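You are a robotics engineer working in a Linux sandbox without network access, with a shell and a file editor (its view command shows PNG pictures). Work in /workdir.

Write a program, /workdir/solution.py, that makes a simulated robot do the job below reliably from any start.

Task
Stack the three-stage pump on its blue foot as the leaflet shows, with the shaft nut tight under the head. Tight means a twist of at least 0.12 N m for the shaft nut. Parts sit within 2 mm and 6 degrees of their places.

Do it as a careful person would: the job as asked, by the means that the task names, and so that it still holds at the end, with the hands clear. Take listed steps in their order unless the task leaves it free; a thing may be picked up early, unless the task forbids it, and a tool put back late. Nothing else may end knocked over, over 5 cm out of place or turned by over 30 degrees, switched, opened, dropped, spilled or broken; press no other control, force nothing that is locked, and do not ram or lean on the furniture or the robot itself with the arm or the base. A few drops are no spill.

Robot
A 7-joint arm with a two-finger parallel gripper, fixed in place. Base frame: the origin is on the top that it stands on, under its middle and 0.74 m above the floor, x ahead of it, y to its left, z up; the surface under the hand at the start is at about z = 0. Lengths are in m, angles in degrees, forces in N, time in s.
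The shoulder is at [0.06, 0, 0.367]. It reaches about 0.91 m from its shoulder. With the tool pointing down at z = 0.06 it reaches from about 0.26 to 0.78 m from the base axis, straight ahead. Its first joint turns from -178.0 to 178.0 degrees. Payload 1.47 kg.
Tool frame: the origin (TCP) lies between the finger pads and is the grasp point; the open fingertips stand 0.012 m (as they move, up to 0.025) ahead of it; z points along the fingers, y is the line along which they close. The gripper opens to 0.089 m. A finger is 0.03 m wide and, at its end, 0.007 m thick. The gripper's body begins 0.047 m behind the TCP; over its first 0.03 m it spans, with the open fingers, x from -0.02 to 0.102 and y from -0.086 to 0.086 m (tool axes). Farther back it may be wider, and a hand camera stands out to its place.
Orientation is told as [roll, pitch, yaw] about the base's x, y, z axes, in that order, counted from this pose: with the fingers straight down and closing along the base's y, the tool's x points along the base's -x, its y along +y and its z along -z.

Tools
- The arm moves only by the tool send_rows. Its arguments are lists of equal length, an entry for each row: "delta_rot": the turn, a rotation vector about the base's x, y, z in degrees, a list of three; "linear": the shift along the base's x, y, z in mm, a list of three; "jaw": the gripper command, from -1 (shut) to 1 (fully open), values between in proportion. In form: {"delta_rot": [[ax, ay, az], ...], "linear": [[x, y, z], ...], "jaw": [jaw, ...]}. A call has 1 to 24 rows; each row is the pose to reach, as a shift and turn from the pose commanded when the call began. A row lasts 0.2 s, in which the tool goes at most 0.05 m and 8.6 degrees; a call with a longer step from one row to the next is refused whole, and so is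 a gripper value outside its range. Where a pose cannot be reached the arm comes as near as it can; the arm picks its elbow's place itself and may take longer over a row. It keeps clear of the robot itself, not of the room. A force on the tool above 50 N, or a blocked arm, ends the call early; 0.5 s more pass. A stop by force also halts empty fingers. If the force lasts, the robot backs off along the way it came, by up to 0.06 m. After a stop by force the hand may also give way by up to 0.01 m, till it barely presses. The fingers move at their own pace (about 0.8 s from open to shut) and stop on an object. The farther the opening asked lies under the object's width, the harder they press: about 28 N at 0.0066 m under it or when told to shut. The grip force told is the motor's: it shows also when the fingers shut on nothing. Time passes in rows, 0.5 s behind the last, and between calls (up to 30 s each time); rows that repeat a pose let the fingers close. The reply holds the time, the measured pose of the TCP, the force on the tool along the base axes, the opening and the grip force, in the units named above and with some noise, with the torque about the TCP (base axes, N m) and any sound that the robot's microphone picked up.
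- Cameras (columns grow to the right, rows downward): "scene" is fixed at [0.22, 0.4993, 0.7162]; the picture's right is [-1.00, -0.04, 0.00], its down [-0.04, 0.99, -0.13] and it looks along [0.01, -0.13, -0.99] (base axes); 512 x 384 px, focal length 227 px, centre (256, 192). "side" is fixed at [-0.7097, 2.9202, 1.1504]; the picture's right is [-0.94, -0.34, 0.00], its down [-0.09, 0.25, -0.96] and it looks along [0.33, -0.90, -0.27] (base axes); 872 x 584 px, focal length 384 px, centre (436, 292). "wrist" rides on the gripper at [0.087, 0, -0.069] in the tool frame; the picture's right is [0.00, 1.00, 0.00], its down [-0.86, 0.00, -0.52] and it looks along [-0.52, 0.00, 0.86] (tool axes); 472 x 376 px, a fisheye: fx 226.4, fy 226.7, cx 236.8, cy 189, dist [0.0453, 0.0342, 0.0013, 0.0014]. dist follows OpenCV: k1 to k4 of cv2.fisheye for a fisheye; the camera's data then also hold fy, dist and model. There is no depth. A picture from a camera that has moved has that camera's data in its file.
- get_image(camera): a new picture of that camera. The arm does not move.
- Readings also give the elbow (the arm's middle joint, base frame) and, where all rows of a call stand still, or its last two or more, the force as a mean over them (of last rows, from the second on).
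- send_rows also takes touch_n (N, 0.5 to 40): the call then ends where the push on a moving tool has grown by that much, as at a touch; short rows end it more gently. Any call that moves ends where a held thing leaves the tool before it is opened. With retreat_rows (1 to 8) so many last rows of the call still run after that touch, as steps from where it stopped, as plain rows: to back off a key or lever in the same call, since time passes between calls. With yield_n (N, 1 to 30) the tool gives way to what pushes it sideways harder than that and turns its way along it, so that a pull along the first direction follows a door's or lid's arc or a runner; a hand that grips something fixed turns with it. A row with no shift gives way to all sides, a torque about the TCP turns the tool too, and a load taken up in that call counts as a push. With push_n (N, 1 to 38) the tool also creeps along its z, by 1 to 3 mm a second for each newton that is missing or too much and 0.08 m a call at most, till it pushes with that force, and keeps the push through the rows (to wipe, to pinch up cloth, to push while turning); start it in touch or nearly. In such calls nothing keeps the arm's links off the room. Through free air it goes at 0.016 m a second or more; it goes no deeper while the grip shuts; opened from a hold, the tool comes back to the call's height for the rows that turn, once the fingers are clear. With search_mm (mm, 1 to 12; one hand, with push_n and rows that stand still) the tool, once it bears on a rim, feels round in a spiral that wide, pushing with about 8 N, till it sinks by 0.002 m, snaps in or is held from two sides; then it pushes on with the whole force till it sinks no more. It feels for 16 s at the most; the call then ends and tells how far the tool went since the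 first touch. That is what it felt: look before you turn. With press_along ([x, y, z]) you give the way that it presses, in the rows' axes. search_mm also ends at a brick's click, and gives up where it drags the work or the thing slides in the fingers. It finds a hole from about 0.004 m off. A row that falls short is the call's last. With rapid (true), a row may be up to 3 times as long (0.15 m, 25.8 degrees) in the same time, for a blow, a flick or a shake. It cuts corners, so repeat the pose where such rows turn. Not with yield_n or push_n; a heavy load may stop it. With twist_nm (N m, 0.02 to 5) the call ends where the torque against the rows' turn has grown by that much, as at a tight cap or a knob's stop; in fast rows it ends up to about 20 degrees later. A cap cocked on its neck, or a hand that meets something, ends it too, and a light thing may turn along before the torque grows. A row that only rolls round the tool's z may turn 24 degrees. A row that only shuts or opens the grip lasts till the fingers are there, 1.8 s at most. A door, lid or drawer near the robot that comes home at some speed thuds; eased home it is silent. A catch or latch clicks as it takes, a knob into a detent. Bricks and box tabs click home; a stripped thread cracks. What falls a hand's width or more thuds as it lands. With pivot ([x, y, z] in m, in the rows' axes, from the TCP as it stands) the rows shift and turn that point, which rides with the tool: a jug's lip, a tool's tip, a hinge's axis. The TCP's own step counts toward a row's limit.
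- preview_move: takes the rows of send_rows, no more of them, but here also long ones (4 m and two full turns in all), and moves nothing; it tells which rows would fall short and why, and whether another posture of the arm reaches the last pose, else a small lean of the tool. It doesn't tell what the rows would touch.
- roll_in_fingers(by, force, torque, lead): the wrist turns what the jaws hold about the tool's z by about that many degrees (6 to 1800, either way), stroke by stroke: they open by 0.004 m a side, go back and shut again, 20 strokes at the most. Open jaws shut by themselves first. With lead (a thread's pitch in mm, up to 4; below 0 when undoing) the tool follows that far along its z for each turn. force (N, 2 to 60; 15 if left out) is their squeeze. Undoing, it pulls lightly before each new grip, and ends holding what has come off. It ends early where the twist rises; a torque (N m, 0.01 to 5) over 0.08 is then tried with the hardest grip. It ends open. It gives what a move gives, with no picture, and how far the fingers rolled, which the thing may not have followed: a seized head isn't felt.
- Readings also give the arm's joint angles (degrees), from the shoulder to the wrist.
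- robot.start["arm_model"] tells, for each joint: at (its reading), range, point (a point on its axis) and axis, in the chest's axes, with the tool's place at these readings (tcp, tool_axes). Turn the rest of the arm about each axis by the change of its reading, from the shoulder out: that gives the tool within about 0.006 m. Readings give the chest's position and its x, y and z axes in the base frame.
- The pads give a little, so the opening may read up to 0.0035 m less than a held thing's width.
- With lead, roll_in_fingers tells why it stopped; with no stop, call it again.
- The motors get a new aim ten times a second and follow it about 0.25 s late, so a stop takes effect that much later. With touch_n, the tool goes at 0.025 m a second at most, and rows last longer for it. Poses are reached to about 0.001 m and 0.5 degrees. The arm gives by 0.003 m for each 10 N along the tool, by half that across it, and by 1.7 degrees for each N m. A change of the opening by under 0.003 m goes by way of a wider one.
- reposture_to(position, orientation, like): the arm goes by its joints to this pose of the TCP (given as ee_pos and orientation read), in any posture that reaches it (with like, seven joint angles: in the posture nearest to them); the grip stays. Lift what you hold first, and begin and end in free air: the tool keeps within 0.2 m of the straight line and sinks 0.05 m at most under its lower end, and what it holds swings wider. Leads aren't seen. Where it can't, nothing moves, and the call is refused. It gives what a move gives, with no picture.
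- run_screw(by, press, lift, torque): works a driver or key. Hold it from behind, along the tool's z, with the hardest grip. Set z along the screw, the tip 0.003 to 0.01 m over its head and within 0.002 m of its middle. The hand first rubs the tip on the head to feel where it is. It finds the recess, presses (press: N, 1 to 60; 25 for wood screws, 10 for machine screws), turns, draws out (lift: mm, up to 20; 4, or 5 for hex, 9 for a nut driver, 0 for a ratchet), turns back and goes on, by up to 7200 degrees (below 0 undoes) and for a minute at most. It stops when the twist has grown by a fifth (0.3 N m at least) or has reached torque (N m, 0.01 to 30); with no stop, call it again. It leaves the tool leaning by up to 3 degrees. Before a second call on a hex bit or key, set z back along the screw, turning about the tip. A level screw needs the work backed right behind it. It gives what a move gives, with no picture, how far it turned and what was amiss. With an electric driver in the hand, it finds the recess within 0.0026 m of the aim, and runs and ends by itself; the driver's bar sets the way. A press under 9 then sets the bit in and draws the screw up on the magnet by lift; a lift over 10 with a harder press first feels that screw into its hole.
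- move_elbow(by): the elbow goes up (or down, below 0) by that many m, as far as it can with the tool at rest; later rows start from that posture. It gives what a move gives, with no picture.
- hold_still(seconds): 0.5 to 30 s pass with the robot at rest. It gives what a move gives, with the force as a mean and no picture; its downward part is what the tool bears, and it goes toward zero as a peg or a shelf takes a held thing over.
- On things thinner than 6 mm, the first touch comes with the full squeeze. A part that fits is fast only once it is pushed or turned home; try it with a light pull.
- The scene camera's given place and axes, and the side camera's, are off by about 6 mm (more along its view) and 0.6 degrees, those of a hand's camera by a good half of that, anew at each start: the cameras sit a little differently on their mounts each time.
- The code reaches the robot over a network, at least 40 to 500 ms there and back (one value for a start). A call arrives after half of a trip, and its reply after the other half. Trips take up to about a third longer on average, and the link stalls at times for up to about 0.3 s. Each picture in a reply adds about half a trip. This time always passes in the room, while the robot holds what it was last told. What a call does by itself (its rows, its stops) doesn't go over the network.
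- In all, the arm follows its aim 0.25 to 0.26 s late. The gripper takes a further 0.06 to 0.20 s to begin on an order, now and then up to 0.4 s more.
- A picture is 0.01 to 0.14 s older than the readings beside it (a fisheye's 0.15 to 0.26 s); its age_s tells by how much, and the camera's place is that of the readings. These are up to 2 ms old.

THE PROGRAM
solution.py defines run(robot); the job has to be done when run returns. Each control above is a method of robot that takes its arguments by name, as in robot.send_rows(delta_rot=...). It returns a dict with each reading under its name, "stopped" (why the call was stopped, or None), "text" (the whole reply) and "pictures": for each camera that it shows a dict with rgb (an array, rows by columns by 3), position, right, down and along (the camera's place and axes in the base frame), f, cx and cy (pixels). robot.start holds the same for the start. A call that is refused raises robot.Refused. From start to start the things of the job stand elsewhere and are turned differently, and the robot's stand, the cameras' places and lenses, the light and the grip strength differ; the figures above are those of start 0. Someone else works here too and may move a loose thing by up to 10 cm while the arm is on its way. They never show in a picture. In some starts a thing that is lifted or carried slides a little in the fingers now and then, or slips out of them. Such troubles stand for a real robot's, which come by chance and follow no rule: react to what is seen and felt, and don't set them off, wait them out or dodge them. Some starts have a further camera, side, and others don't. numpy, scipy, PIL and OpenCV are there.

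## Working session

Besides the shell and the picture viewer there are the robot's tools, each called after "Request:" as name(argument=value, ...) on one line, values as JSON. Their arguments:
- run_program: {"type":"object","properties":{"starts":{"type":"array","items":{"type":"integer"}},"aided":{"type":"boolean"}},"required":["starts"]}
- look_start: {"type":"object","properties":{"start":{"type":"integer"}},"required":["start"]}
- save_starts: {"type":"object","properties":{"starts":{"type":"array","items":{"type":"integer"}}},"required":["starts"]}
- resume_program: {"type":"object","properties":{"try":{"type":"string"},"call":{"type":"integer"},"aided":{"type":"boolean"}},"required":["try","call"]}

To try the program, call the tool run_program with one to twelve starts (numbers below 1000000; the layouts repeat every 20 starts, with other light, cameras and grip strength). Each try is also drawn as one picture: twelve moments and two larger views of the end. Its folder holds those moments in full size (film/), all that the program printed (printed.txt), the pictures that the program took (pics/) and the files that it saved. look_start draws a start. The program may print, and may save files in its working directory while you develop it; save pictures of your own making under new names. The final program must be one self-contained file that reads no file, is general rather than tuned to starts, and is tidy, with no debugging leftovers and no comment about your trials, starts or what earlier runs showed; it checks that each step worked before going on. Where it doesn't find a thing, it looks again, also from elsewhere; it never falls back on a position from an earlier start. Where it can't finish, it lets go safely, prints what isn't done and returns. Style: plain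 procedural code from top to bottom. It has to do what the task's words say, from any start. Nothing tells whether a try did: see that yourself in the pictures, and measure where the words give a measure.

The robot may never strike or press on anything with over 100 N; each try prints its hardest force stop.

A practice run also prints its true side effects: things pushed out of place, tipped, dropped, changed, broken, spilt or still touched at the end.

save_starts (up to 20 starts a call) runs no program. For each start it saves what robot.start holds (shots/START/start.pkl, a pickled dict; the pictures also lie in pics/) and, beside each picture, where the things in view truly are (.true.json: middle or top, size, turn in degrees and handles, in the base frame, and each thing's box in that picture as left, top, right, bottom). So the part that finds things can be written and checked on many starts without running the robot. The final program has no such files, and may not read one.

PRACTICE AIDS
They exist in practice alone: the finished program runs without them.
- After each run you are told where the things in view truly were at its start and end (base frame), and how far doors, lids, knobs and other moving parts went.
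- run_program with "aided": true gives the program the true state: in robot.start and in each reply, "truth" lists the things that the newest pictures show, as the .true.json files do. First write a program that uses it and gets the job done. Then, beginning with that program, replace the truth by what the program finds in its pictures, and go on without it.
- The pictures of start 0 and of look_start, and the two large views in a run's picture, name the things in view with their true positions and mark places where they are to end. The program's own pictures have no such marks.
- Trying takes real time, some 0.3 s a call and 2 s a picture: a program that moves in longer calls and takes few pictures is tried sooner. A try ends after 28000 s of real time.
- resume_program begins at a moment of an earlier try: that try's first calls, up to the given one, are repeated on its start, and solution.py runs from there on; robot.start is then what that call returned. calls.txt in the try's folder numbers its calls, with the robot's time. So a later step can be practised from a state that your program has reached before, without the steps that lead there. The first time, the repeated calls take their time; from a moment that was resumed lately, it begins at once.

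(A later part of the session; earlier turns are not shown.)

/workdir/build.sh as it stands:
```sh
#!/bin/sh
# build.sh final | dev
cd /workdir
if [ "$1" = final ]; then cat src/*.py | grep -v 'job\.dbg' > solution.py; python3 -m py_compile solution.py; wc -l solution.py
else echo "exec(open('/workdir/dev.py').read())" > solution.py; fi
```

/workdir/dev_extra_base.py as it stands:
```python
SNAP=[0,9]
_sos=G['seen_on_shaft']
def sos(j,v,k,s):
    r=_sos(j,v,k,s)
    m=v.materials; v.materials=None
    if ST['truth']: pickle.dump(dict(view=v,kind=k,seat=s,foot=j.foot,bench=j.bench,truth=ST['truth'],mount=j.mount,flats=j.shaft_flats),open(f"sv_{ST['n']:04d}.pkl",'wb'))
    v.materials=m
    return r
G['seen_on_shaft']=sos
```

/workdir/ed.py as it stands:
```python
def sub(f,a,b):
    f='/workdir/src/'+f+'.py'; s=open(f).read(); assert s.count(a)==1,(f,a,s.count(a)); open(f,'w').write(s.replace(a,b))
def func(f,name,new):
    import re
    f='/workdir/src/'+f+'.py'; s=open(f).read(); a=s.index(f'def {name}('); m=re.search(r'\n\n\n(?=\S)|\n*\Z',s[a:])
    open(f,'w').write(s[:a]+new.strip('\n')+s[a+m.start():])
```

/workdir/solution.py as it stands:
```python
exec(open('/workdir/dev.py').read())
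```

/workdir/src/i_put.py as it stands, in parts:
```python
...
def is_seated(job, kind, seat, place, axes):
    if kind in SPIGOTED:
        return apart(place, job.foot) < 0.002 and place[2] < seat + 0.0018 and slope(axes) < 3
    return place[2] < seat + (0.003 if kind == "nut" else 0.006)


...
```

```bash
cd /workdir && cat > /tmp/st.py <<'E'
import re,glob,sys,numpy as np
for run in sys.argv[1:]:
    D={}
    for f in glob.glob(f'runs/{run}_start*/log.txt'):
        for l in open(f):
            m=re.search(r"seen_on_shaft \[.*?\] \(True, '(\w+)', (\w+), \[(.*?)\], \[(.*?)\], \(?([\d.]+)\)?, (.*)",l)
            if m:
                k=m[1]; p=eval('['+m[4]+']'); D.setdefault(k,[]).append((p[2],np.hypot(p[0],p[1]),float(m[5]),eval('['+m[3]+']')[0]))
    for k,v in sorted(D.items()):
        v=np.array(v); print(run,k,len(v),'dz',np.round(np.percentile(v[:,0],[0,10,50,90,100]),1),'xy max',v[:,1].max().round(1),'tilt max',v[:,2].max(),'match min',v[:,3].min())
E
python3 /tmp/st.py 033 036 040; grep -n "def seen_on_shaft" -A48 src/e_find.py; grep -h "roll_in_fingers.*stopped': 'the\|tighten" runs/0{33,36,40}_start*/log.txt | sed -e "s/.*stopped': '//" -e "s/'ee_pos.*'fingers/ /" -e 's/.*tighten/T/' | cut -c1-110 | paste - - | cut -c1-190
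```

```text
033 chamber 36 dz [-1.7 -1.3 -0.6 -0.2  0. ] xy max 1.7 tilt max 1.7 match min 0.87
033 head 12 dz [-1.4 -1.1 -0.2 -0.1  0. ] xy max 1.9 tilt max 1.4 match min 0.66
033 impeller 36 dz [-1.7 -1.3 -0.2  1.   2.2] xy max 0.3 tilt max 3.0 match min 0.5
033 nut 12 dz [-0.6 -0.6  0.   0.8  1.9] xy max 0.5 tilt max 3.9 match min 0.78
033 spacer 36 dz [0. 0. 0. 0. 0.] xy max 0.0 tilt max 0.0 match min 0.45
036 chamber 35 dz [-1.5 -1.4 -0.5 -0.   0.1] xy max 1.6 tilt max 1.0 match min 0.86
036 head 11 dz [-0.8 -0.7 -0.2  0.   0.1] xy max 1.1 tilt max 1.2 match min 0.67
036 impeller 35 dz [-1.5 -1.2 -0.1  0.3  3.5] xy max 0.3 tilt max 2.9 match min 0.53
036 nut 11 dz [-1.3 -1.2 -0.1  1.3  1.6] xy max 0.6 tilt max 3.7 match min 0.73
036 spacer 35 dz [0. 0. 0. 0. 0.] xy max 0.0 tilt max 0.0 match min 0.48
040 chamber 36 dz [-1.1 -1.  -0.6 -0.2 -0.1] xy max 1.7 tilt max 2.8 match min 0.95
040 head 12 dz [-1.8 -1.2 -0.6 -0.1  0. ] xy max 1.7 tilt max 1.6 match min 0.66
040 impeller 37 dz [-1.5 -0.9 -0.1  1.   6.7] xy max 0.3 tilt max 2.8 match min 0.55
040 nut 12 dz [-0.8 -0.3  0.6  1.   1. ] xy max 0.4 tilt max 3.5 match min 0.82
040 spacer 36 dz [0. 0. 0. 0. 0.] xy max 0.0 tilt max 0.0 match min 0.5
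312:def seen_on_shaft(job, view, kind, seat):
313-    """The place and axes of a part of this kind that the shaft runs through, on top of what is seated; or None."""
314-    if kind == "spacer":
315-        return spacer_on_shaft(job, view, seat)
316-    lowest = SHAFT_TOP if kind == "nut" else seat + HEIGHT[kind] + 0.004
317-    shaft = np.array([[*job.foot[:2], z, 0.0068] for z in np.arange(lowest, SHAFT_TOP - 0.002, 0.002)])
318-    view = SimpleNamespace(**{**vars(view), "free": without_balls(view, view.free, shaft)})
319-    within, highest = (0.007, seat + 0.012) if kind in SPIGOTED else (0.001, SHAFT_TOP)
320-    place, axes, match = fit_pose(view, kind, at_height(job.foot, seat), np.eye(3), within,
321-                                  np.arange(0.0, highest - seat, 0.0015))
322-    z, ((material, inner, outer, _), *_) = LOOKS[kind]
323-    band = place + UP * z + heading(np.arange(0, 360, 10)) * (0.25 * inner + 0.75 * outer)
324-    free = sample(view, view.free, band)
325-    share = (sample(view, materials(job, view)[material], band) * free).sum() / max(free.sum(), 6)
326-    job.dbg = (match, share, place, slope(axes))
327-    return (place, axes) if match > (0.45 if kind == "chamber" else 0.3) and share > 0.5 else None
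the twist at the wrist rose to the torque asked for',   rolled': 2.0, 'strokes': 2}	T [0.1s] ((0.175), [0.16, 0.16, 0.18, 18.8])
the twist at the wrist rose to the torque asked for',   rolled': 2.0, 'strokes': 2}	T [0.1s] ((0.15500000000000003), [0.15, 0.13, 0.16, 19.1])
the twist at the wrist rose to the torque asked for',   rolled': 12.0, 'strokes': 2}	T [0.1s] ((0.15299999999999997), [0.14, 0.14, 0.15, 18.6])
the twist at the wrist rose to the torque asked for',   rolled': 2.0, 'strokes': 2}	T [0.1s] ((0.16699999999999998), [0.15, 0.17, 0.15, 18.8])
the twist at the wrist rose to the torque asked for',   rolled': 2.0, 'strokes': 2}	T [0.1s] ((0.16699999999999998), [0.16, 0.17, 0.16, 18.9])
the twist at the wrist rose to the torque asked for',   rolled': 2.0, 'strokes': 2}	T [0.1s] ((0.178), [0.13, 0.18, 0.15, 18.6])
the twist at the wrist rose to the torque asked for',   rolled': 12.0, 'strokes': 2}	T [0.1s] ((0.147), [0.14, 0.15, 0.15, 18.7])
the twist at the wrist rose to the torque asked for',   rolled': 1.0, 'strokes': 2}	T [0.1s] ((0.16799999999999998), [0.14, 0.17, 0.17, 18.9])
the twist at the wrist rose to the torque asked for',   rolled': 1.0, 'strokes': 2}	T [0.1s] ((0.14400000000000004), [0.13, 0.14, 0.14, 18.8])
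the twist at the wrist rose to the torque asked for',   rolled': 11.0, 'strokes': 2}	T [0.1s] ((0.152), [0.15, 0.14, 0.13, 18.9])
the twist at the wrist rose to the torque asked for',   rolled': 11.0, 'strokes': 2}	T [0.1s] ((0.158), [0.14, 0.15, 0.16, 18.6])
the twist at the wrist rose to the torque asked for',   rolled': 2.0, 'strokes': 2}	T [0.1s] ((0.15500000000000003), [0.15, 0.16, 0.08, 18.8])
the twist at the wrist rose to the torque asked for',   rolled': 11.0, 'strokes': 2}	T [0.2s] ((0.149), [0.13, 0.12, 0.11, 0.14, 0.15, 18.5])
the twist at the wrist rose to the torque asked for',   rolled': 11.0, 'strokes': 2}	T [0.1s] ((0.15899999999999997), [0.16, 0.14, 0.16, 18.6])
the twist at the wrist rose to the torque asked for',   rolled': 11.0, 'strokes': 2}	T [0.1s] ((0.15300000000000002), [0.14, 0.13, 0.15, 19.1])
the twist at the wrist rose to the torque asked for',   rolled': 2.0, 'strokes': 2}	T [0.1s] ((0.14300000000000002), [0.12, 0.11, 0.14, 18.9])
the twist at the wrist rose to the torque asked for',   rolled': 63.0, 'strokes': 3}	T [0.1s] ((0.179), [0.17, 0.15, 0.18, 18.6])
the twist at the wrist rose to the torque asked for',   rolled': 12.0, 'strokes': 2}	T [0.1s] ((0.16299999999999998), [0.12, 0.16, 0.16, 18.8])
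the twist at the wrist rose to the torque asked for',   rolled': 12.0, 'strokes': 2}	T [0.1s] ((0.15499999999999997), [0.15, 0.15, 0.15, 18.6])
the twist at the wrist rose to the torque asked for',   rolled': 2.0, 'strokes': 2}	T [0.1s] ((0.165), [0.13, 0.16, 0.13, 19.0])
the twist at the wrist rose to the torque asked for',   rolled': 2.0, 'strokes': 2}	T [0.1s] ((0.16799999999999998), [0.16, 0.17, 0.17, 18.6])
the twist at the wrist rose to the torque asked for',   rolled': 2.0, 'strokes': 2}	T [0.1s] ((0.14899999999999997), [0.13, 0.11, 0.15, 18.8])
the twist at the wrist rose to the torque asked for',   rolled': 11.0, 'strokes': 2}	T [0.1s] ((0.157), [0.11, 0.14, 0.16, 19.0])
the twist at the wrist rose to the torque asked for',   rolled': 11.0, 'strokes': 2}	T [0.1s] ((0.158), [0.12, 0.15, 0.16, 18.7])
the twist at the wrist rose to the torque asked for',   rolled': 1.0, 'strokes': 2}	T [0.1s] ((0.16499999999999998), [0.16, 0.16, 0.16, 18.9])
the twist at the wrist rose to the torque asked for',   rolled': 2.0, 'strokes': 2}	T [0.1s] ((0.15999999999999998), [0.13, 0.16, 0.15, 18.8])
the twist at the wrist rose to the torque asked for',   rolled': 2.0, 'strokes': 2}	T [0.1s] ((0.16899999999999998), [0.15, 0.16, 0.17, 18.5])
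the twist at the wrist rose to the torque asked for',   rolled': 11.0, 'strokes': 2}	T [0.1s] ((0.16399999999999998), [0.16, 0.15, 0.15, 19.0])
the twist at the wrist rose to the torque asked for',   rolled': 2.0, 'strokes': 2}	T [0.2s] ((0.127), [0.1, 0.1, 0.12, 0.13, 0.11, 0.11, 19.1])
the twist at the wrist rose to the torque asked for',   rolled': 2.0, 'strokes': 2}	T [0.2s] ((0.148), [0.14, 0.14, 0.15, 18.8])
the twist at the wrist rose to the torque asked for',   rolled': 11.0, 'strokes': 2}	T [0.1s] ((0.16999999999999998), [0.15, 0.14, 0.17, 18.9])
the twist at the wrist rose to the torque asked for',   rolled': 2.0, 'strokes': 2}	T [0.1s] ((0.177), [0.12, 0.16, 0.18, 18.6])
the twist at the wrist rose to the torque asked for',   rolled': 2.0, 'strokes': 2}	T [0.1s] ((0.173), [0.17, 0.16, 0.15, 18.9])
T [0.2s] ((0.15000000000000002), [0.14, 0.15, 0.14, 18.8])	the twist at the wrist rose to the torque asked for',   rolled': 12.0, 'strokes': 2}
T [0.1s] ((0.16), [0.14, 0.15, 0.16, 18.5])	
```

```bash
cd /workdir && sed -n 440,447p runs/040_start457/calls.txt | cut -c1-200; cat > dev_extra.py <<'E'
exec(open('/workdir/dev_extra_base.py').read())
def RUN(robot):
    from types import SimpleNamespace
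    j=SimpleNamespace(robot=robot,reading=robot.start,jaw=G['jaw_for'](0.0263))
    def m(n):
        rs=[robot.hold_still(seconds=0.5) for _ in range(n)]
        return f"M {np.round(np.mean([r['moment'] for r in rs],0),3)} F {np.round(np.mean([r['contact_force'] for r in rs],0),1)} op {np.mean([r['opening'] for r in rs])*1e3:.2f} gf {np.mean([r['grasp_force'] for r in rs]):.1f} yaw {rs[-1]['orientation']} pos {rs[-1]['ee_pos']}"
    print('open',m(20))
    G['set_opening'](j,0.0); print('shut',m(10))
    for i in range(26):
        G['shift'](j,np.zeros(3),-G['UP']*3.0); print(-3*(i+1),m(10))
E
```

```text
440 669.6 s roll_in_fingers
441 717.8 s roll_in_fingers
442 765.5 s roll_in_fingers
443 777.2 s roll_in_fingers
444 778.5 s send_rows
445 779.6 s send_rows
446 780.4 s send_rows
447 782.0 s send_rows
```

Request:
resume_program(try="040_start457", call=443, aided=true)

```text
start 457: the program ran to its end; ended at 1110 s after 317 calls; force stops 0; side effects: sp nut is still touched; picture: runs/041_start457/film.png
truly, at the start (base frame, m): shaft spacer middle [0.303, -0.127, 0.008], turned -134.0 degrees; stage chamber middle [0.361, 0.113, 0.019], turned 14.0 degrees; stage impeller middle [0.597, -0.034, 0.008], turned 177.0 degrees; shaft spacer middle [0.37, -0.194, 0.008], turned 85.0 degrees; stage chamber middle [0.239, 0.322, 0.019], turned 114.0 degrees; stage impeller middle [0.225, -0.188, 0.008], turned -93.0 degrees; shaft spacer middle [0.267, 0.012, 0.008], turned -111.0 degrees; stage chamber middle [0.225, 0.167, 0.019], turned -45.0 degrees; stage impeller middle [0.707, -0.105, 0.008], turned 67.0 degrees; pump head middle [0.749, -0.265, 0.019], turned -52.0 degrees; shaft nut middle [0.531, -0.085, 0.008], turned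 -93.0 degrees
truly, at the end (base frame, m): stage chamber middle [0.435, -0.038, 0.047], turned 1.0 degrees; stage chamber middle [0.435, -0.038, 0.079], turned 31.0 degrees; stage impeller middle [0.435, -0.039, 0.111], turned -167.0 degrees; stage chamber middle [0.435, -0.039, 0.111], turned -142.0 degrees; pump head middle [0.749, -0.265, 0.019], turned -52.0 degrees; shaft nut middle [0.435, -0.039, 0.126], turned -64.0 degrees; leaflet middle [0.682, 0.16, 0.133], turned -44.0 degrees
9 yaw [0.3, 1.4, 143.0] pos [0.4352, -0.0386, 0.145]
-18 M [ 0.007 -0.034  0.117] F [ 0.9 -0.5  0.4] op 18.10 gf 19.9 yaw [0.3, 1.4, 139.9] pos [0.4353, -0.0387, 0.145]
-21 M [ 0.007 -0.032  0.117] F [0.3 0.2 0.6] op 18.20 gf 20.0 yaw [0.2, 1.5, 136.8] pos [0.435, -0.0385, 0.145]
-24 M [-0.012  0.056  0.116] F [-0.2 -0.2  1.2] op 18.20 gf 20.0 yaw [0.2, 1.5, 134.1] pos [0.435, -0.0385, 0.145]
-27 M [ 0.03  -0.006  0.098] F [-0.1 -0.1  0.6] op 18.70 gf 19.8 yaw [0.2, 1.5, 131.0] pos [0.435, -0.0385, 0.1449]
-30 M [ 0.002 -0.026  0.097] F [ 0.2 -0.   0.4] op 19.30 gf 20.1 yaw [0.2, 1.5, 128.0] pos [0.435, -0.0385, 0.1449]
-33 M [ 0.007 -0.014  0.076] F [ 0.1 -0.   0.3] op 19.30 gf 19.9 yaw [0.2, 1.5, 124.8] pos [0.4349, -0.0384, 0.1449]
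-36 M [-0.003  0.022  0.069] F [-0.2 -0.   0.6] op 19.50 gf 20.0 yaw [0.2, 1.5, 122.0] pos [0.4347, -0.0386, 0.1453]
-39 M [0.017 0.033 0.027] F [-2.6  0.4 -0.1] op 19.50 gf 19.7 yaw [0.3, 1.4, 118.6] pos [0.4349, -0.0388, 0.1453]
-42 M [0.044 0.038 0.009] F [-5.3  0.4 -0.1] op 19.50 gf 19.9 yaw [0.4, 1.3, 115.8] pos [0.4352, -0.039, 0.1452]
-45 M [-0.027  0.005  0.015] F [-2.8 -2.1  0. ] op 19.50 gf 19.8 yaw [0.2, 1.5, 112.6] pos [0.4351, -0.0392, 0.1453]
-48 M [-0.059  0.005 -0.029] F [-3.8 -2.6  0.2] op 19.50 gf 19.9 yaw [0.2, 1.6, 109.7] pos [0.4352, -0.0395, 0.1453]
-51 M [-0.052 -0.003  0.004] F [-1.9 -2.7 -0.1] op 19.40 gf 19.9 yaw [0.2, 1.7, 106.5] pos [0.4354, -0.04, 0.1451]
-54 M [-0.062 -0.019 -0.018] F [-0.8 -2.6  0. ] op 19.40 gf 19.9 yaw [0.1, 1.9, 103.5] pos [0.4352, -0.0396, 0.1451]
-57 M [ 0.    -0.043 -0.036] F [-0.1 -0.4  0.2] op 18.70 gf 19.8 yaw [0.2, 1.5, 100.6] pos [0.435, -0.0393, 0.1452]
-60 M [ 0.001 -0.036 -0.037] F [-0.  -0.5  0.3] op 18.40 gf 20.0 yaw [0.1, 1.5, 97.9] pos [0.4349, -0.0394, 0.1452]
-63 M [ 0.011 -0.018 -0.053] F [-0.2 -0.3 -0.2] op 18.20 gf 19.8 yaw [0.1, 1.5, 94.6] pos [0.4349, -0.0394, 0.1452]
-66 M [ 0.019 -0.026 -0.055] F [-0.6  0.   0.4] op 17.32 gf 19.8 yaw [0.0, 1.4, 91.8] pos [0.4348, -0.0394, 0.1452]
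-69 M [-0.043 -0.024  0.087] F [-3.2  0.6  1. ] op 17.20 gf 19.9 yaw [0.1, 1.5, 88.9] pos [0.4348, -0.0394, 0.1451]
-72 M [-0.008  0.025  0.11 ] F [-3.9  0.9  1.1] op 17.33 gf 20.1 yaw [0.3, 1.5, 86.0] pos [0.4349, -0.0397, 0.145]
-75 M [ 0.006 -0.033  0.115] F [-0.2 -0.2  0.2] op 17.80 gf 19.9 yaw [0.3, 1.6, 82.8] pos [0.4348, -0.0397, 0.145]
-78 M [ 0.032 -0.064  0.114] F [ 2.4  2.  -3.2] op 18.20 gf 20.1 yaw [0.2, 1.5, 79.9] pos [0.4347, -0.0397, 0.1451]
calls 0 previews 0
```

```bash
cd /workdir && head -9 runs/041_start457/printed.txt | cut -c1-150; cat > dev_extra.py <<'E'
exec(open('/workdir/dev_extra_base.py').read())
def RUN(robot):
    from types import SimpleNamespace
    j=SimpleNamespace(robot=robot,reading=robot.start,jaw=G['jaw_for'](0.0263))
    UP=G['UP']; Z=np.zeros(3)
    def m(n):
        rs=[robot.hold_still(seconds=0.5) for _ in range(n)]
        return f"Mz {np.mean([r['moment'][2] for r in rs]):.3f} op {np.mean([r['opening'] for r in rs])*1e3:.2f} yaw {rs[-1]['orientation'][2]}"
    def nut():
        t=[t for t in robot.get_image(camera='wrist').get('truth',[]) if t['name']=='shaft nut']
        return t and (t[0]['yaw'],t[0]['centre'][2])
    print('open',nut())
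    for k in range(5):
        r=robot.roll_in_fingers(by=120,lead=1.5,torque=[0.2,0.3,0.5,1.0,1.0][k],force=[15,15,15,15,60][k]); j.reading=r
        print(r['stopped'],r['fingers rolled'],r['strokes'],r['orientation'][2],r['ee_pos'][2],nut())
        if r['ee_pos'][2]<0.1445: G['shift'](j,UP*(0.145-r['ee_pos'][2]))
E
```

```text
open M [ 0.005 -0.004  0.006] F [ 0.   0.2 -0.2] op 26.40 gf 0.0 yaw [0.2, 1.5, 157.6] pos [0.4354, -0.0386, 0.145]
shut M [-0.056  0.019 -0.011] F [-0.1  0.4  0.4] op 17.00 gf 19.8 yaw [0.3, 1.5, 157.6] pos [0.4354, -0.0386, 0.145]
-3 M [ 0.02  -0.042  0.024] F [-0.1 -0.4  0.5] op 17.40 gf 19.8 yaw [0.2, 1.6, 154.8] pos [0.4354, -0.0387, 0.145]
-6 M [-0.039  0.051  0.064] F [-0.2  0.1  0.2] op 17.40 gf 20.0 yaw [0.3, 1.5, 151.9] pos [0.4353, -0.0386, 0.1451]
-9 M [-0.005 -0.049  0.09 ] F [ 0.7 -0.6  0.3] op 17.40 gf 20.0 yaw [0.3, 1.5, 148.8] pos [0.4354, -0.0387, 0.1451]
-12 M [0.027 0.041 0.117] F [0.6 2.6 0.2] op 17.60 gf 19.9 yaw [0.3, 1.5, 146.0] pos [0.4352, -0.0387, 0.145]
-15 M [-0.021  0.033  0.093] F [ 0.1 -0.1  0.5] op 17.71 gf 19.9 yaw [0.3, 1.4, 143.0] pos [0.4352, -0.0386, 0.145]
-18 M [ 0.007 -0.034  0.117] F [ 0.9 -0.5  0.4] op 18.10 gf 19.9 yaw [0.3, 1.4, 139.9] pos [0.4353, -0.0387, 0.145]
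-21 M [ 0.007 -0.032  0.117] F [0.3 0.2 0.6] op 18.20 gf 20.0 yaw [0.2, 1.5, 136.8] pos [0.435, -0.0385, 0.145]
```

Request:
resume_program(try="040_start457", call=443, aided=true)

```text
start 457: the program ran to its end; ended at 851 s after 12 calls; force stops 0; side effects: none; picture: runs/042_start457/film.png
truly, at the start (base frame, m): shaft spacer middle [0.303, -0.127, 0.008], turned -134.0 degrees; stage chamber middle [0.361, 0.113, 0.019], turned 14.0 degrees; stage impeller middle [0.597, -0.034, 0.008], turned 177.0 degrees; shaft spacer middle [0.37, -0.194, 0.008], turned 85.0 degrees; stage chamber middle [0.239, 0.322, 0.019], turned 114.0 degrees; stage impeller middle [0.225, -0.188, 0.008], turned -93.0 degrees; shaft spacer middle [0.267, 0.012, 0.008], turned -111.0 degrees; stage chamber middle [0.225, 0.167, 0.019], turned -45.0 degrees; stage impeller middle [0.707, -0.105, 0.008], turned 67.0 degrees; pump head middle [0.749, -0.265, 0.019], turned -52.0 degrees; shaft nut middle [0.531, -0.085, 0.008], turned -93.0 degrees
truly, at the end (base frame, m): stage chamber middle [0.435, -0.038, 0.047], turned 1.0 degrees; stage chamber middle [0.435, -0.038, 0.079], turned 31.0 degrees; stage impeller middle [0.435, -0.039, 0.111], turned -163.0 degrees; stage chamber middle [0.435, -0.039, 0.111], turned -142.0 degrees; pump head middle [0.749, -0.265, 0.019], turned -52.0 degrees; shaft nut middle [0.435, -0.039, 0.126], turned -64.0 degrees; leaflet middle [0.682, 0.16, 0.133], turned -44.0 degrees
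open (-53.0, 0.126)
the twist at the wrist rose to the torque asked for 2.0 2 153.7 0.1449 (-57.0, 0.126)
the twist at the wrist rose to the torque asked for 2.0 2 148.0 0.1447 (-60.0, 0.126)
None 120.0 2 28.0 0.1448 (-61.0, 0.126)
None 120.0 2 28.2 0.1447 (-62.0, 0.126)
None 120.0 2 28.0 0.1442 (-64.0, 0.126)
calls 0 previews 0
```

```bash
cd /workdir && cat > dev_extra.py <<'E'
exec(open('/workdir/dev_extra_base.py').read())
def RUN(robot):
    from types import SimpleNamespace
    j=SimpleNamespace(robot=robot,reading=robot.start,jaw=G['jaw_for'](0.0263))
    UP=G['UP']; Z=np.zeros(3)
    def m(n):
        rs=[robot.hold_still(seconds=0.5) for _ in range(n)]
        return f"{np.mean([r['moment'][2] for r in rs]):.3f} {np.mean([r['opening'] for r in rs])*1e3:.1f} {rs[-1]['orientation'][2]}"
    def nut():
        t=[t for t in robot.get_image(camera='wrist').get('truth',[]) if t['name']=='shaft nut']
        return t and t[0]['yaw']
    G['set_opening'](j,0.0); out=[]
    for i in range(12):
        G['shift'](j,Z,UP*4.0); out.append(f"{m(12)} n{nut()}")
    print(' | '.join(out)); out=[]
    for i in range(22):
        G['shift'](j,Z,-UP*3.0); out.append(f"{m(12)} n{nut()}")
    print(' | '.join(out))
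E
```

```text
(no output)
```

Request:
resume_program(try="040_start457", call=443, aided=true)

```text
start 457: the program ran to its end; ended at 1246 s after 477 calls; force stops 0; side effects: sp nut is still touched; picture: runs/043_start457/film.png
truly, at the start (base frame, m): shaft spacer middle [0.303, -0.127, 0.008], turned -134.0 degrees; stage chamber middle [0.361, 0.113, 0.019], turned 14.0 degrees; stage impeller middle [0.597, -0.034, 0.008], turned 177.0 degrees; shaft spacer middle [0.37, -0.194, 0.008], turned 85.0 degrees; stage chamber middle [0.239, 0.322, 0.019], turned 114.0 degrees; stage impeller middle [0.225, -0.188, 0.008], turned -93.0 degrees; shaft spacer middle [0.267, 0.012, 0.008], turned -111.0 degrees; stage chamber middle [0.225, 0.167, 0.019], turned -45.0 degrees; stage impeller middle [0.707, -0.105, 0.008], turned 67.0 degrees; pump head middle [0.749, -0.265, 0.019], turned -52.0 degrees; shaft nut middle [0.531, -0.085, 0.008], turned -93.0 degrees
truly, at the end (base frame, m): stage chamber middle [0.435, -0.038, 0.047], turned 1.0 degrees; stage chamber middle [0.435, -0.038, 0.079], turned 31.0 degrees; stage impeller middle [0.435, -0.039, 0.111], turned -168.0 degrees; stage chamber middle [0.435, -0.039, 0.111], turned -142.0 degrees; pump head middle [0.749, -0.265, 0.019], turned -52.0 degrees; shaft nut middle [0.435, -0.039, 0.126], turned -63.0 degrees; leaflet middle [0.682, 0.16, 0.133], turned -44.0 degrees
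-0.007 17.0 161.5 n-49.0 | -0.010 17.0 165.7 n-44.0 | 0.004 17.0 169.8 n-40.0 | -0.012 17.0 173.7 n-36.0 | 0.001 17.0 177.9 n-32.0 | 0.010 17.0 -178.2 n-28.0 | -0.012 17.0 -174.2 n-24.0 | -0.010 17.0 -170.2 n-20.0 | 0.010 17.0 -166.1 n-16.0 | 0.000 17.0 -162.5 n-12.0 | 0.008 17.0 -158.5 n-8.0 | 0.012 17.0 -154.5 n-5.0
-0.008 17.0 -157.3 n-7.0 | 0.021 17.0 -160.1 n-10.0 | 0.002 17.0 -163.2 n-13.0 | 0.018 17.0 -166.3 n-16.0 | -0.000 17.0 -169.4 n-19.0 | 0.011 17.0 -172.3 n-22.0 | 0.011 17.0 -175.1 n-25.0 | 0.011 16.9 -178.1 n-28.0 | 0.021 16.8 179.0 n-31.0 | 0.005 16.8 176.0 n-34.0 | 0.019 16.8 173.0 n-37.0 | 0.016 16.8 169.9 n-40.0 | 0.024 16.8 166.6 n-43.0 | 0.029 16.8 164.1 n-46.0 | 0.028 17.3 160.9 n-49.0 | 0.052 17.1 157.9 n-52.0 | 0.052 17.1 155.0 n-54.0 | 0.073 17.1 151.8 n-57.0 | 0.095 17.3 149.0 n-59.0 | 0.122 17.6 145.8 n-61.0 | 0.082 17.9 142.8 n-62.0 | 0.118 17.9 140.1 n-63.0
calls 0 previews 0
```

```bash
cd /workdir && cat > dev_extra.py <<'E'
exec(open('/workdir/dev_extra_base.py').read())
def RUN(robot):
    from types import SimpleNamespace
    j=SimpleNamespace(robot=robot,reading=robot.start,jaw=G['jaw_for'](0.0263))
    UP=G['UP']; Z=np.zeros(3)
    def nut():
        t=[t for t in robot.get_image(camera='wrist').get('truth',[]) if t['name']=='shaft nut']
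        return t and t[0]['yaw']
    G['set_opening'](j,0.0)
    for name,rows,n in (('8/row',[8,16,24],4),('24/row',[24],4),('24/row x2',[24,30],3)):
        out=[]
        for i in range(n):
            ok=G['send'](j,np.zeros((len(rows),3)),[-UP*a for a in rows]); r=j.reading
            out.append(f"{r['stopped']} M{r['moment'][2]} op{r['opening']*1e3:.1f} y{r['orientation'][2]} n{nut()}")
            G['shift'](j,Z,UP*(r['opening']-0.0172)/0.00014); out.append(f"back op{j.reading['opening']*1e3:.1f} n{nut()}")
        print(name,' | '.join(out))
E
```

```text
(no output)
```

Request:
resume_program(try="040_start457", call=443, aided=true)

```text
start 457: the program ran to its end; ended at 807 s after 45 calls; force stops 0; side effects: sp nut is still touched; picture: runs/044_start457/film.png
truly, at the start (base frame, m): shaft spacer middle [0.303, -0.127, 0.008], turned -134.0 degrees; stage chamber middle [0.361, 0.113, 0.019], turned 14.0 degrees; stage impeller middle [0.597, -0.034, 0.008], turned 177.0 degrees; shaft spacer middle [0.37, -0.194, 0.008], turned 85.0 degrees; stage chamber middle [0.239, 0.322, 0.019], turned 114.0 degrees; stage impeller middle [0.225, -0.188, 0.008], turned -93.0 degrees; shaft spacer middle [0.267, 0.012, 0.008], turned -111.0 degrees; stage chamber middle [0.225, 0.167, 0.019], turned -45.0 degrees; stage impeller middle [0.707, -0.105, 0.008], turned 67.0 degrees; pump head middle [0.749, -0.265, 0.019], turned -52.0 degrees; shaft nut middle [0.531, -0.085, 0.008], turned -93.0 degrees
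truly, at the end (base frame, m): stage chamber middle [0.435, -0.038, 0.047], turned 1.0 degrees; stage chamber middle [0.435, -0.038, 0.079], turned 31.0 degrees; stage impeller middle [0.435, -0.039, 0.111], turned -161.0 degrees; stage chamber middle [0.435, -0.039, 0.111], turned -142.0 degrees; pump head middle [0.749, -0.265, 0.019], turned -52.0 degrees; shaft nut middle [0.435, -0.039, 0.126], turned -60.0 degrees; leaflet middle [0.682, 0.16, 0.133], turned -44.0 degrees
8/row None M0.15 op18.7 y133.9 n-60.0 | back op17.8 n-60.0 | None M0.04 op19.5 y120.7 n-61.0 | back op18.8 n-61.0 | None M0.04 op19.6 y112.7 n-61.0 | back op19.2 n-61.0 | None M0.01 op19.2 y105.9 n-61.0 | back op19.5 n-60.0
24/row None M0.01 op17.9 y96.2 n-60.0 | back op18.3 n-59.0 | None M0.12 op18.8 y77.8 n-59.0 | back op17.2 n-60.0 | None M0.12 op19.6 y64.6 n-60.0 | back op18.0 n-60.0 | None M0.06 op19.6 y57.9 n-60.0 | back op19.2 n-60.0
24/row x2 None M-0.05 op19.2 y44.9 n-60.0 | back op19.5 n-59.0 | None M0.02 op17.1 y29.4 n-59.0 | back op17.1 n-60.0 | None M0.1 op19.8 y-1.3 n-60.0 | back op18.8 n-60.0
calls 0 previews 0
```

```bash
cd /workdir && cp dev_extra_base.py dev_extra.py && cat > /tmp/e2.py <<'E'
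from ed import *
sub('i_put','(0.003 if kind == "nut" else 0.006)','(0.003 if kind == "nut" else 0.009)')
E
PYTHONPATH=/workdir python3 /tmp/e2.py && cat src/d_view.py && sed -n 76,312p src/e_find.py
```

```text
# ---------------------------------------------------------------- pictures

def take_view(job):
    """Takes a picture once the hand has stood still for longer than a picture's age."""
    job.reading = job.robot.hold_still(seconds=0.5)
    return make_view(job, job.robot.get_image(camera="wrist")["pictures"]["wrist"])


def make_view(job, picture):
    """A hand camera picture with its place, its colours and the pixels that the hand leaves free."""
    rgb = picture["rgb"].astype(np.float32)
    log = np.log(rgb + 4)
    tone = cv2.GaussianBlur(np.sqrt(rgb + 10), (0, 0), 0.6)
    view = SimpleNamespace(
        lens=picture, told=(np.array(picture["position"]), np.array([picture[k] for k in ("right", "down", "along")])),
        tool=pose(job), opening=job.reading["opening"], materials=None,
        slopes=[cv2.Sobel(tone, -1, 1, 0) / 8, cv2.Sobel(tone, -1, 0, 1) / 8],
        colour=np.dstack([log[..., 1] - (log[..., 0] + log[..., 2]) / 2, (log[..., 0] - log[..., 2]) / 2, log[..., 1]]))
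    mount_camera(view, job.mount)
    view.free = free_pixels(view, 0.001 if job.mount.any() else 0.006)
    return view


def mount_camera(view, mount):
    """Corrects the camera's told place by its offset on the mount: a shift and a turn in its own axes."""
    position, axes = view.told
    view.position = position + mount[:3] @ axes
    view.axes = rotation(mount[3:]).T @ axes


def project(view, points):
    q = (points - view.position) @ view.axes.T
    off = np.hypot(q[..., 0], q[..., 1]) + 1e-12
    angle = np.arctan2(off, q[..., 2])
    scale = angle * np.polyval([*view.lens["dist"][::-1], 1.0], angle ** 2) / off
    return np.stack([view.lens["cx"] + view.lens["f"] * q[..., 0] * scale,
                     view.lens["cy"] + view.lens["fy"] * q[..., 1] * scale], -1)


def pixels_at(image, uv):
    flat = uv.astype(np.float32).reshape(-1, uv.shape[-2], 2)
    values = cv2.remap(image, flat[..., 0], flat[..., 1], cv2.INTER_LINEAR)
    return values.reshape(uv.shape[:-1] + image.shape[2:])


def sample(view, image, points):
    """The image's values where the points show, zero outside the picture."""
    return pixels_at(image, project(view, points))


def without_balls(view, mask, balls):
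    """The mask with the pixels cleared that these balls hide."""
    mask = mask.copy()
    for ball in balls:
        sight = ball[:3] - view.position
        if sight @ view.axes[2] > 0.2 * np.linalg.norm(sight):
            pixels = 1.1 * view.lens["f"] * ball[3] / np.linalg.norm(sight)
            cv2.circle(mask, project(view, ball[:3]).round().astype(int).tolist(), round(pixels), 0, -1)
    return mask


def free_pixels(view, margin):
    height, width = view.colour.shape[:2]
    free = np.zeros((height, width), np.float32)
    cv2.circle(free, (width // 2, height // 2), int(0.55 * width), 1, -1)
    free[int(0.82 * height):] = free[:2] = free[:, :2] = free[:, -2:] = 0
    return without_balls(view, free, placed(finger_balls(view.opening), *view.tool) + [0, 0, 0, margin])


def flat_grid(centre, half, pitch):
    steps = np.arange(-round(half / pitch), round(half / pitch) + 1) * pitch
    x, y = np.meshgrid(steps, steps, indexing="ij")
    return np.asarray(centre) + np.stack([x, y, 0 * x], -1)


def bench_colour(views):
    """The commonest colour among the greener pixels within reach."""
    grid = flat_grid(SHOULDER, 0.8, 0.01)
    seen = np.vstack([sample(v, v.colour, grid)[sample(v, v.free, grid) > 0.99] for v in views])
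    colour = np.median(seen[seen[:, 0] > np.percentile(seen[:, 0], 75)], 0)
    for _ in range(4):
        colour = np.median(seen[np.linalg.norm(seen[:, :2] - colour[:2], axis=1) < 0.05], 0)
    return colour


def ramp(value, zero, one):
    return np.clip((value - zero) / (one - zero), 0, 1).astype(np.float32)


def materials(job, view):
    """For each pixel, how much it looks like each material, judged against the bench's colour."""
    if view.materials:
        return view.materials
    green, warm, light = np.moveaxis(view.colour - job.bench, -1, 0)
    greenish = ramp(green, -0.06, -0.035) * ramp(abs(warm), 0.09, 0.05)
    around = cv2.GaussianBlur(np.dstack([light * greenish, greenish]).astype(np.float32), (0, 0), 25)
    light = light - around[..., 0] / (around[..., 1] + 0.02)
    black = ramp(light, -0.3, -0.65)
    bench = greenish * (1 - black) * ramp(light, 0.45, 0.3)
    blue = ramp(warm, -0.1, -0.2)
    brass = np.maximum(ramp(warm, 0.1, 0.2), ramp(light, 0.35, 0.5) * ramp(green, -0.05, -0.03))
    grey = (1 - bench) * (1 - blue) * (1 - brass) * ramp(light, -1.1, -0.7)
    view.materials = dict(bench=bench, black=black * (1 - blue), blue=blue, brass=brass, grey=grey,
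                          steel=grey * ramp(light, -0.4, -0.1))
    return view.materials


def band_kernel(inner, outer, pitch):
    distance = np.linalg.norm(flat_grid(np.zeros(3), outer + pitch, pitch), axis=-1)
    band = ramp(distance, inner - pitch / 2, inner + pitch / 2) * ramp(distance, outer + pitch / 2, outer - pitch / 2)
    return band / band.sum()



def note_things(job, views, keep=None):
    """Brings the list of loose parts up to date with new pictures; keep is one that has just been measured."""
    sightings = [thing for view in views for thing in things_in_view(job, view, HEIGHT)]
    ranked = [(thing.doubt, thing) for thing in sightings] + [(1.5 * thing.doubt, thing) for thing in job.things]
    kept = [] if keep is None else [keep]
    for _, thing in sorted(ranked, key=lambda entry: (RADIUS[entry[1].kind] < 0.02, entry[0])):
        if (thing is keep or apart(thing.place, job.foot) < 0.07 + RADIUS[thing.kind] * 0.8
                or polytope_gap(job.leaflet, thing.place + UP * 0.005) < 0
                or any(kind == thing.kind and apart(thing.place, place) < 0.02 for kind, place in job.mirages)
                or any(shows_bare_bench(job, view, thing) for view in views)):
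            continue
        same = [other for other in kept
                if apart(thing.place, other.place) < 0.9 * (RADIUS[thing.kind] + RADIUS[other.kind])]
        if not same:
            kept.append(thing)
        elif same[0].kind == thing.kind:
            same[0].support += thing.support
    kept.sort(key=lambda thing: -thing.support)
    job.things = [thing for n, thing in enumerate(kept) if thing is keep or thing.support > 3
                  or sum(other.kind == thing.kind for other in kept[:n]) < job.left[thing.kind]]


def forget(job, thing):
    job.things = [other for other in job.things if other is not thing]


def find_leaflet(job, views):
    """Fits the leaning sheet behind the foot; returns the faces of the space that it and its stand take."""
    pictures = [cv2.blur(materials(job, view)["bench"], (3, 3)) * view.free for view in views]

    def best_of(directions, backs, sides, slack):
        sheet = [(x, s) for x in np.linspace(slack - 0.21, 0.21 - slack, 7) for s in (slack, 0.08, 0.16, 0.24)]
        beside = [(x, s) for x in (-0.21 - slack, 0.21 + slack) for s in (0.0, 0.02, 0.05, 0.08)]
        points = np.array([(x, s * 0.5, s * 0.866) for x, s in sheet + beside]
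                          + [(x, -slack, 0.0) for x in np.linspace(-0.2, 0.2, 9)])
        direction, back, side = (a.ravel() for a in np.meshgrid(directions, backs, sides))
        world = (job.foot + heading(direction - 90)[:, None] * (side[:, None] + points[:, 0])[..., None]
                 + heading(direction)[:, None] * (back[:, None] + points[:, 1])[..., None] + UP * points[:, 2:])
        bench = np.max([sample(view, picture, world) for view, picture in zip(views, pictures)], 0)
        score = bench[:, len(sheet):].mean(1) - bench[:, :len(sheet)].mean(1)
        k = score.argmax()
        return direction[k], back[k], side[k], score[k]

    fine = np.linspace(-1, 1, 11)
    direction, back, side, score = best_of(np.arange(0, 360, 6), np.arange(0.08, 0.36, 0.02),
                                           np.arange(-0.21, 0.22, 0.03), 0.022)
    direction, back, side, _ = best_of(direction + 7 * fine, back + 0.025 * fine, side + 0.04 * fine, 0.01)
    if score < 0.9:
        return None
    behind, along = heading(direction), heading(direction - 90)
    edge = job.foot + behind * back + along * side
    return faces([(0.5 * UP - 0.866 * behind, edge), (UP, UP * 0.27), (behind, edge + behind * 0.6),
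                  (along, edge + along * 0.215), (-along, edge - along * 0.215)])


# ---------------------------------------------------------------- measuring the foot and the camera's mount

def screw_places(foot, turn):
    return at_height(foot, 0.011) + heading(turn + 45 + 90 * np.arange(4)) * 0.056 * np.sqrt(2)


def screw_likeness(view, centre, half, pitch):
    """A grid at the height of the screw heads, and how much each point looks like a dark head."""
    pad = int(0.008 / pitch) + 1
    grid = flat_grid(at_height(centre, 0.011), half + pad * pitch, pitch)
    light, free = sample(view, view.colour[..., 2].copy(), grid), sample(view, view.free, grid)
    rim = band_kernel(0.005, 0.0072, pitch)
    around = cv2.filter2D(light, -1, rim)
    uneven = np.sqrt(np.maximum(cv2.filter2D(light ** 2, -1, rim) - around ** 2, 0))
    likeness = around - cv2.filter2D(light, -1, band_kernel(0.0025, 0.0046, pitch)) - 0.7 * uneven
    likeness *= cv2.filter2D(free, -1, rim) > 0.99
    return grid[pad:-pad, pad:-pad], likeness[pad:-pad, pad:-pad]


def place_plate(view, near):
    """The rough middle and turn of the foot's plate from one picture above it."""
    grid, likeness = screw_likeness(view, near, 0.11, 0.001)
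    likeness = maximum_filter(likeness.clip(0, 0.3), 3)
    best = []
    for turn in range(90):
        corners = np.round((screw_places(np.zeros(3), turn)[:, :2]) / 0.001).astype(int) + 110
        total = sum(likeness[i - 25:i + 26, j - 25:j + 26] for i, j in corners)
        i, j = np.unravel_index(total.argmax(), total.shape)
        best.append((total.max(), turn, at_height(grid[85 + i, 85 + j], 0.0)))
    _, turn, centre = max(best, key=lambda entry: entry[0])
    return centre, float(turn)


def marks_seen(job, view, within):
    """The pixels of the screw heads (numbered 0 to 3) and the shaft's tip (4), as far as they show."""
    seen = {}
    for number, place in enumerate(screw_places(job.foot, job.foot_turn)):
        grid, likeness = screw_likeness(view, place, within, 0.0002)
        index = np.unravel_index(likeness.argmax(), likeness.shape)
        if likeness[index] > 0.06 and 0 < min(index) and max(index) < len(grid) - 1:
            seen[number] = project(view, grid[index])
    place, match = best_place(view, ring_edges([(0.004, SHAFT_TOP)]), job.foot, within)
    if match > 0.5:
        seen[4] = project(view, place + UP * SHAFT_TOP)
    return seen


def fit_foot(job, views):
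    """Solves for the foot's place and the camera's mount together; tells whether the pictures agree."""
    for within in (0.008, 0.004, 0.003):
        sightings = [(view, marks_seen(job, view, within)) for view in views]

        def misses(x):
            places = np.vstack([screw_places(x[:2] / 1000, x[2]), at_height(x[:2] / 1000, SHAFT_TOP)])
            out = [x[3:] / [30, 30, 30, 3, 3, 3]]
            for view, seen in sightings:
                mount_camera(view, x[3:] * [0.001, 0.001, 0.001, 1, 1, 1])
                out += [project(view, places[number]) - pixel for number, pixel in seen.items()]
            return np.concatenate(out)

        guess = np.r_[job.foot[:2] * 1000, job.foot_turn, job.mount[:3] * 1000, job.mount[3:]]
        x = least_squares(misses, guess, loss="soft_l1", f_scale=0.3).x
        job.foot, job.foot_turn, job.mount = at_height(x[:2] / 1000, 0.0), x[2], np.r_[x[3:6] / 1000, x[6:]]
        left = np.abs(misses(x)[6:])
    job.dbg = (len(left), np.median(left), np.sqrt(np.mean(left ** 2)))
    return (left < 0.5).sum() >= 28 and np.median(left) < 0.3


def port_direction(job, views):
    """The side of the plate to which the foot's port points."""
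    sides = job.foot_turn + 90 * np.arange(4)
    points = at_height(job.foot, 0.026) + heading(sides)[:, None] * np.linspace(0.055, 0.062, 5)[:, None]
    return sides[sum(sample(view, materials(job, view)["blue"] * view.free, points).sum(1) for view in views).argmax()]


# ---------------------------------------------------------------- measuring a part by its edges

# The round edges that show from above, as (radius, height over the part's underside).
RINGS = {
    "spacer": [(0.0104, 0.016), (0.0073, 0.0)],
    "chamber": [(0.0453, 0.038), (0.0428, 0.038), (0.0188, 0.009), (0.0146, 0.009)],
    "impeller": [(0.0358, 0.0072), (0.0106, 0.016)],
    "nut": [(0.0052, 0.015)],
    "head": [(0.0453, 0.011), (0.0194, 0.038), (0.0138, 0.038)],
}
# The hexagons, as (width across the flats, height).
HEXAGON = {"impeller": (0.0142, 0.016), "nut": (0.017, 0.0135)}


def ring_edges(rings):
    """Points on the rings and their directions along them."""
    angles = np.arange(0, 360, 7.5)
    return (np.vstack([heading(angles) * r + UP * z for r, z in rings]),
            np.vstack([heading(angles + 90)] * len(rings)))


def hexagon_edges(across, z, flats):
    angles = np.repeat(flats + 60 * np.arange(6), 5)
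    along = heading(angles + 90)
    return heading(angles) * across / 2 + along * np.resize(np.linspace(-0.2, 0.2, 5), (30, 1)) * across + UP * z, along


def lying_edges(kind, direction, sight):
    """The outline of a spacer or nut that lies on its side with its bore along direction, seen along sight."""
    bore, size, half = heading(direction), RADIUS[kind] - 0.0002, HEIGHT[kind] / 2
    side = np.cross(bore, sight) / np.linalg.norm(np.cross(bore, sight))
    arc, run = np.radians(np.linspace(-50, 50, 7))[:, None], np.linspace(-0.7, 0.7, 7)[:, None]
    points, along = [], []
    for way in (-1, 1):
        bulge = np.cross(bore, side) * np.sign(way * bore @ sight + half)
        points += [side * size * way + bore * half * run,
                   bore * half * way + (bulge * np.cos(arc) + side * np.sin(arc)) * size]
        along += [bore + 0 * run, side * np.cos(arc) - bulge * np.sin(arc)]
    return np.vstack(points) + UP * LYING_MIDDLE[kind], np.vstack(along)


def edge_match(view, edges, places, tilt=np.eye(3)):
    """How well the picture's edges follow the model's, for each of the places."""
    points = np.reshape(places, (-1, 1, 3)) + edges[0] @ tilt.T
    uv = project(view, points)
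    along = project(view, points + edges[1] @ tilt.T * 1e-4) - uv
    along /= np.linalg.norm(along, axis=-1, keepdims=True)
    du, dv = (pixels_at(picture, uv) for picture in view.slopes)
    crossing = np.linalg.norm(du * along[..., 1:] - dv * along[..., :1], axis=-1)
    running = np.linalg.norm(du * along[..., :1] + dv * along[..., 1:], axis=-1)
    free = pixels_at(view.free, uv)
    return ((np.sqrt(crossing) - np.sqrt(running)) * free).sum(-1) / np.maximum(free.sum(-1), 0.3 * free.shape[-1])


def best_place(view, edges, near, within, tilt=np.eye(3)):
    """The place near the given one, at the same height, where the model's edges fit best, and how well."""
    for half, pitch in ((within, 0.0006), (0.0008, 0.0001)):
        places = flat_grid(near, half, pitch).reshape(-1, 3)
        match = edge_match(view, edges, places, tilt)
        near = places[match.argmax()]
    return near, match.max()


def find_flats(view, across, z, place, tilt=np.eye(3)):
    """The direction of a hexagon's flats, and how well it fits."""
    angles = np.arange(0, 60, 1.0)
    match = np.array([edge_match(view, hexagon_edges(across, z, a), flat_grid(place, 0.0003, 0.0003), tilt).max()
                      for a in angles])
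    return np.degrees(np.angle(np.sum((match - match.mean()).clip(0) * np.exp(6j * np.radians(angles))))) / 6, match.max()


def fit_pose(view, kind, place, axes, within, rises):
    """The place and axes near the given ones, trying each rise, where a part's edges fit best, and how well."""
    edges = ring_edges(RINGS[kind])

    def strain(places):
        return 0.1 * ((places - place)[..., :2] ** 2).sum(-1) / within ** 2 + 8 * abs(places - place)[..., 2].clip(0, 0.005)

    places = np.vstack([flat_grid(place + UP * rise, within, 0.0007).reshape(-1, 3) for rise in rises])
    match = np.concatenate([edge_match(view, edges, some, axes) for some in np.array_split(places, len(rises))])
    near = places[(match - strain(places)).argmax()]

    def moved(x):
        return near + x[:3] / 1000, rotation([x[3], x[4], 0.0]) @ axes

    def misfit(x):
        return -edge_match(view, edges, *moved(x))[0] + strain(moved(x)[0]) + 0.002 * (x[2:] ** 2).sum()

    fit = minimize(misfit, np.zeros(5), method="Nelder-Mead",
                   options=dict(initial_simplex=np.vstack([np.zeros(5), np.diag([0.4, 0.4, 1, 2, 2])]), xatol=0.03))
    return *moved(fit.x), edge_match(view, edges, *moved(fit.x))[0]


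def spacer_on_shaft(job, view, seat):
    """The place and axes of a dark ring round the shaft, at the seat or above it; or None."""
    front, light = heading(bearing(view.position - job.foot) + np.arange(-100, 101, 10)), view.colour[..., 2].copy()
    for height in np.arange(seat, SHAFT_TOP, 0.008):
        place = at_height(job.foot, height)
        beside, wall = sample(view, light, place + front * 0.016), sample(view, light, place + front * 0.0104 + UP * 0.012)
        job.dbg = (np.median(beside - wall), 0, place, 0)
        if np.median(beside - wall) > 0.35:
            return place, np.eye(3)
    return None


def seen_on_shaft(job, view, kind, seat):
```

```bash
cd /workdir && ./build.sh final && cat > /tmp/lint.py <<'E'
import ast,re,collections
s=open('/workdir/solution.py').read(); t=ast.parse(s)
names=collections.Counter(n.id for n in ast.walk(t) if isinstance(n,ast.Name) and isinstance(n.ctx,ast.Load))
for n in t.body:
    if isinstance(n,ast.FunctionDef):
        if not names[n.name] and n.name!='run': print('unused fn',n.name)
        st={x.id for x in ast.walk(n) if isinstance(x,ast.Name) and isinstance(x.ctx,ast.Store)}|{a.arg for a in n.args.args}
        ld={x.id for x in ast.walk(n) if isinstance(x,ast.Name) and isinstance(x.ctx,ast.Load)}
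        if st-ld-{'_'}: print(n.name,'unused',st-ld-{'_'})
    elif isinstance(n,ast.Assign):
        for x in n.targets:
            if isinstance(x,ast.Name) and not names[x.id]: print('unused const',x.id)
print('long',[(i+1,len(l)) for i,l in enumerate(s.split('\n')) if len(l)>120])
print(re.findall(r'dbg|truth|open\(|pickle',s))
E
python3 /tmp/lint.py; cp solution.py tmp/final_v2.py
```

```text
1514 solution.py
inspect unused {'job'}
long [(626, 122), (634, 124), (656, 123)]
[]
```

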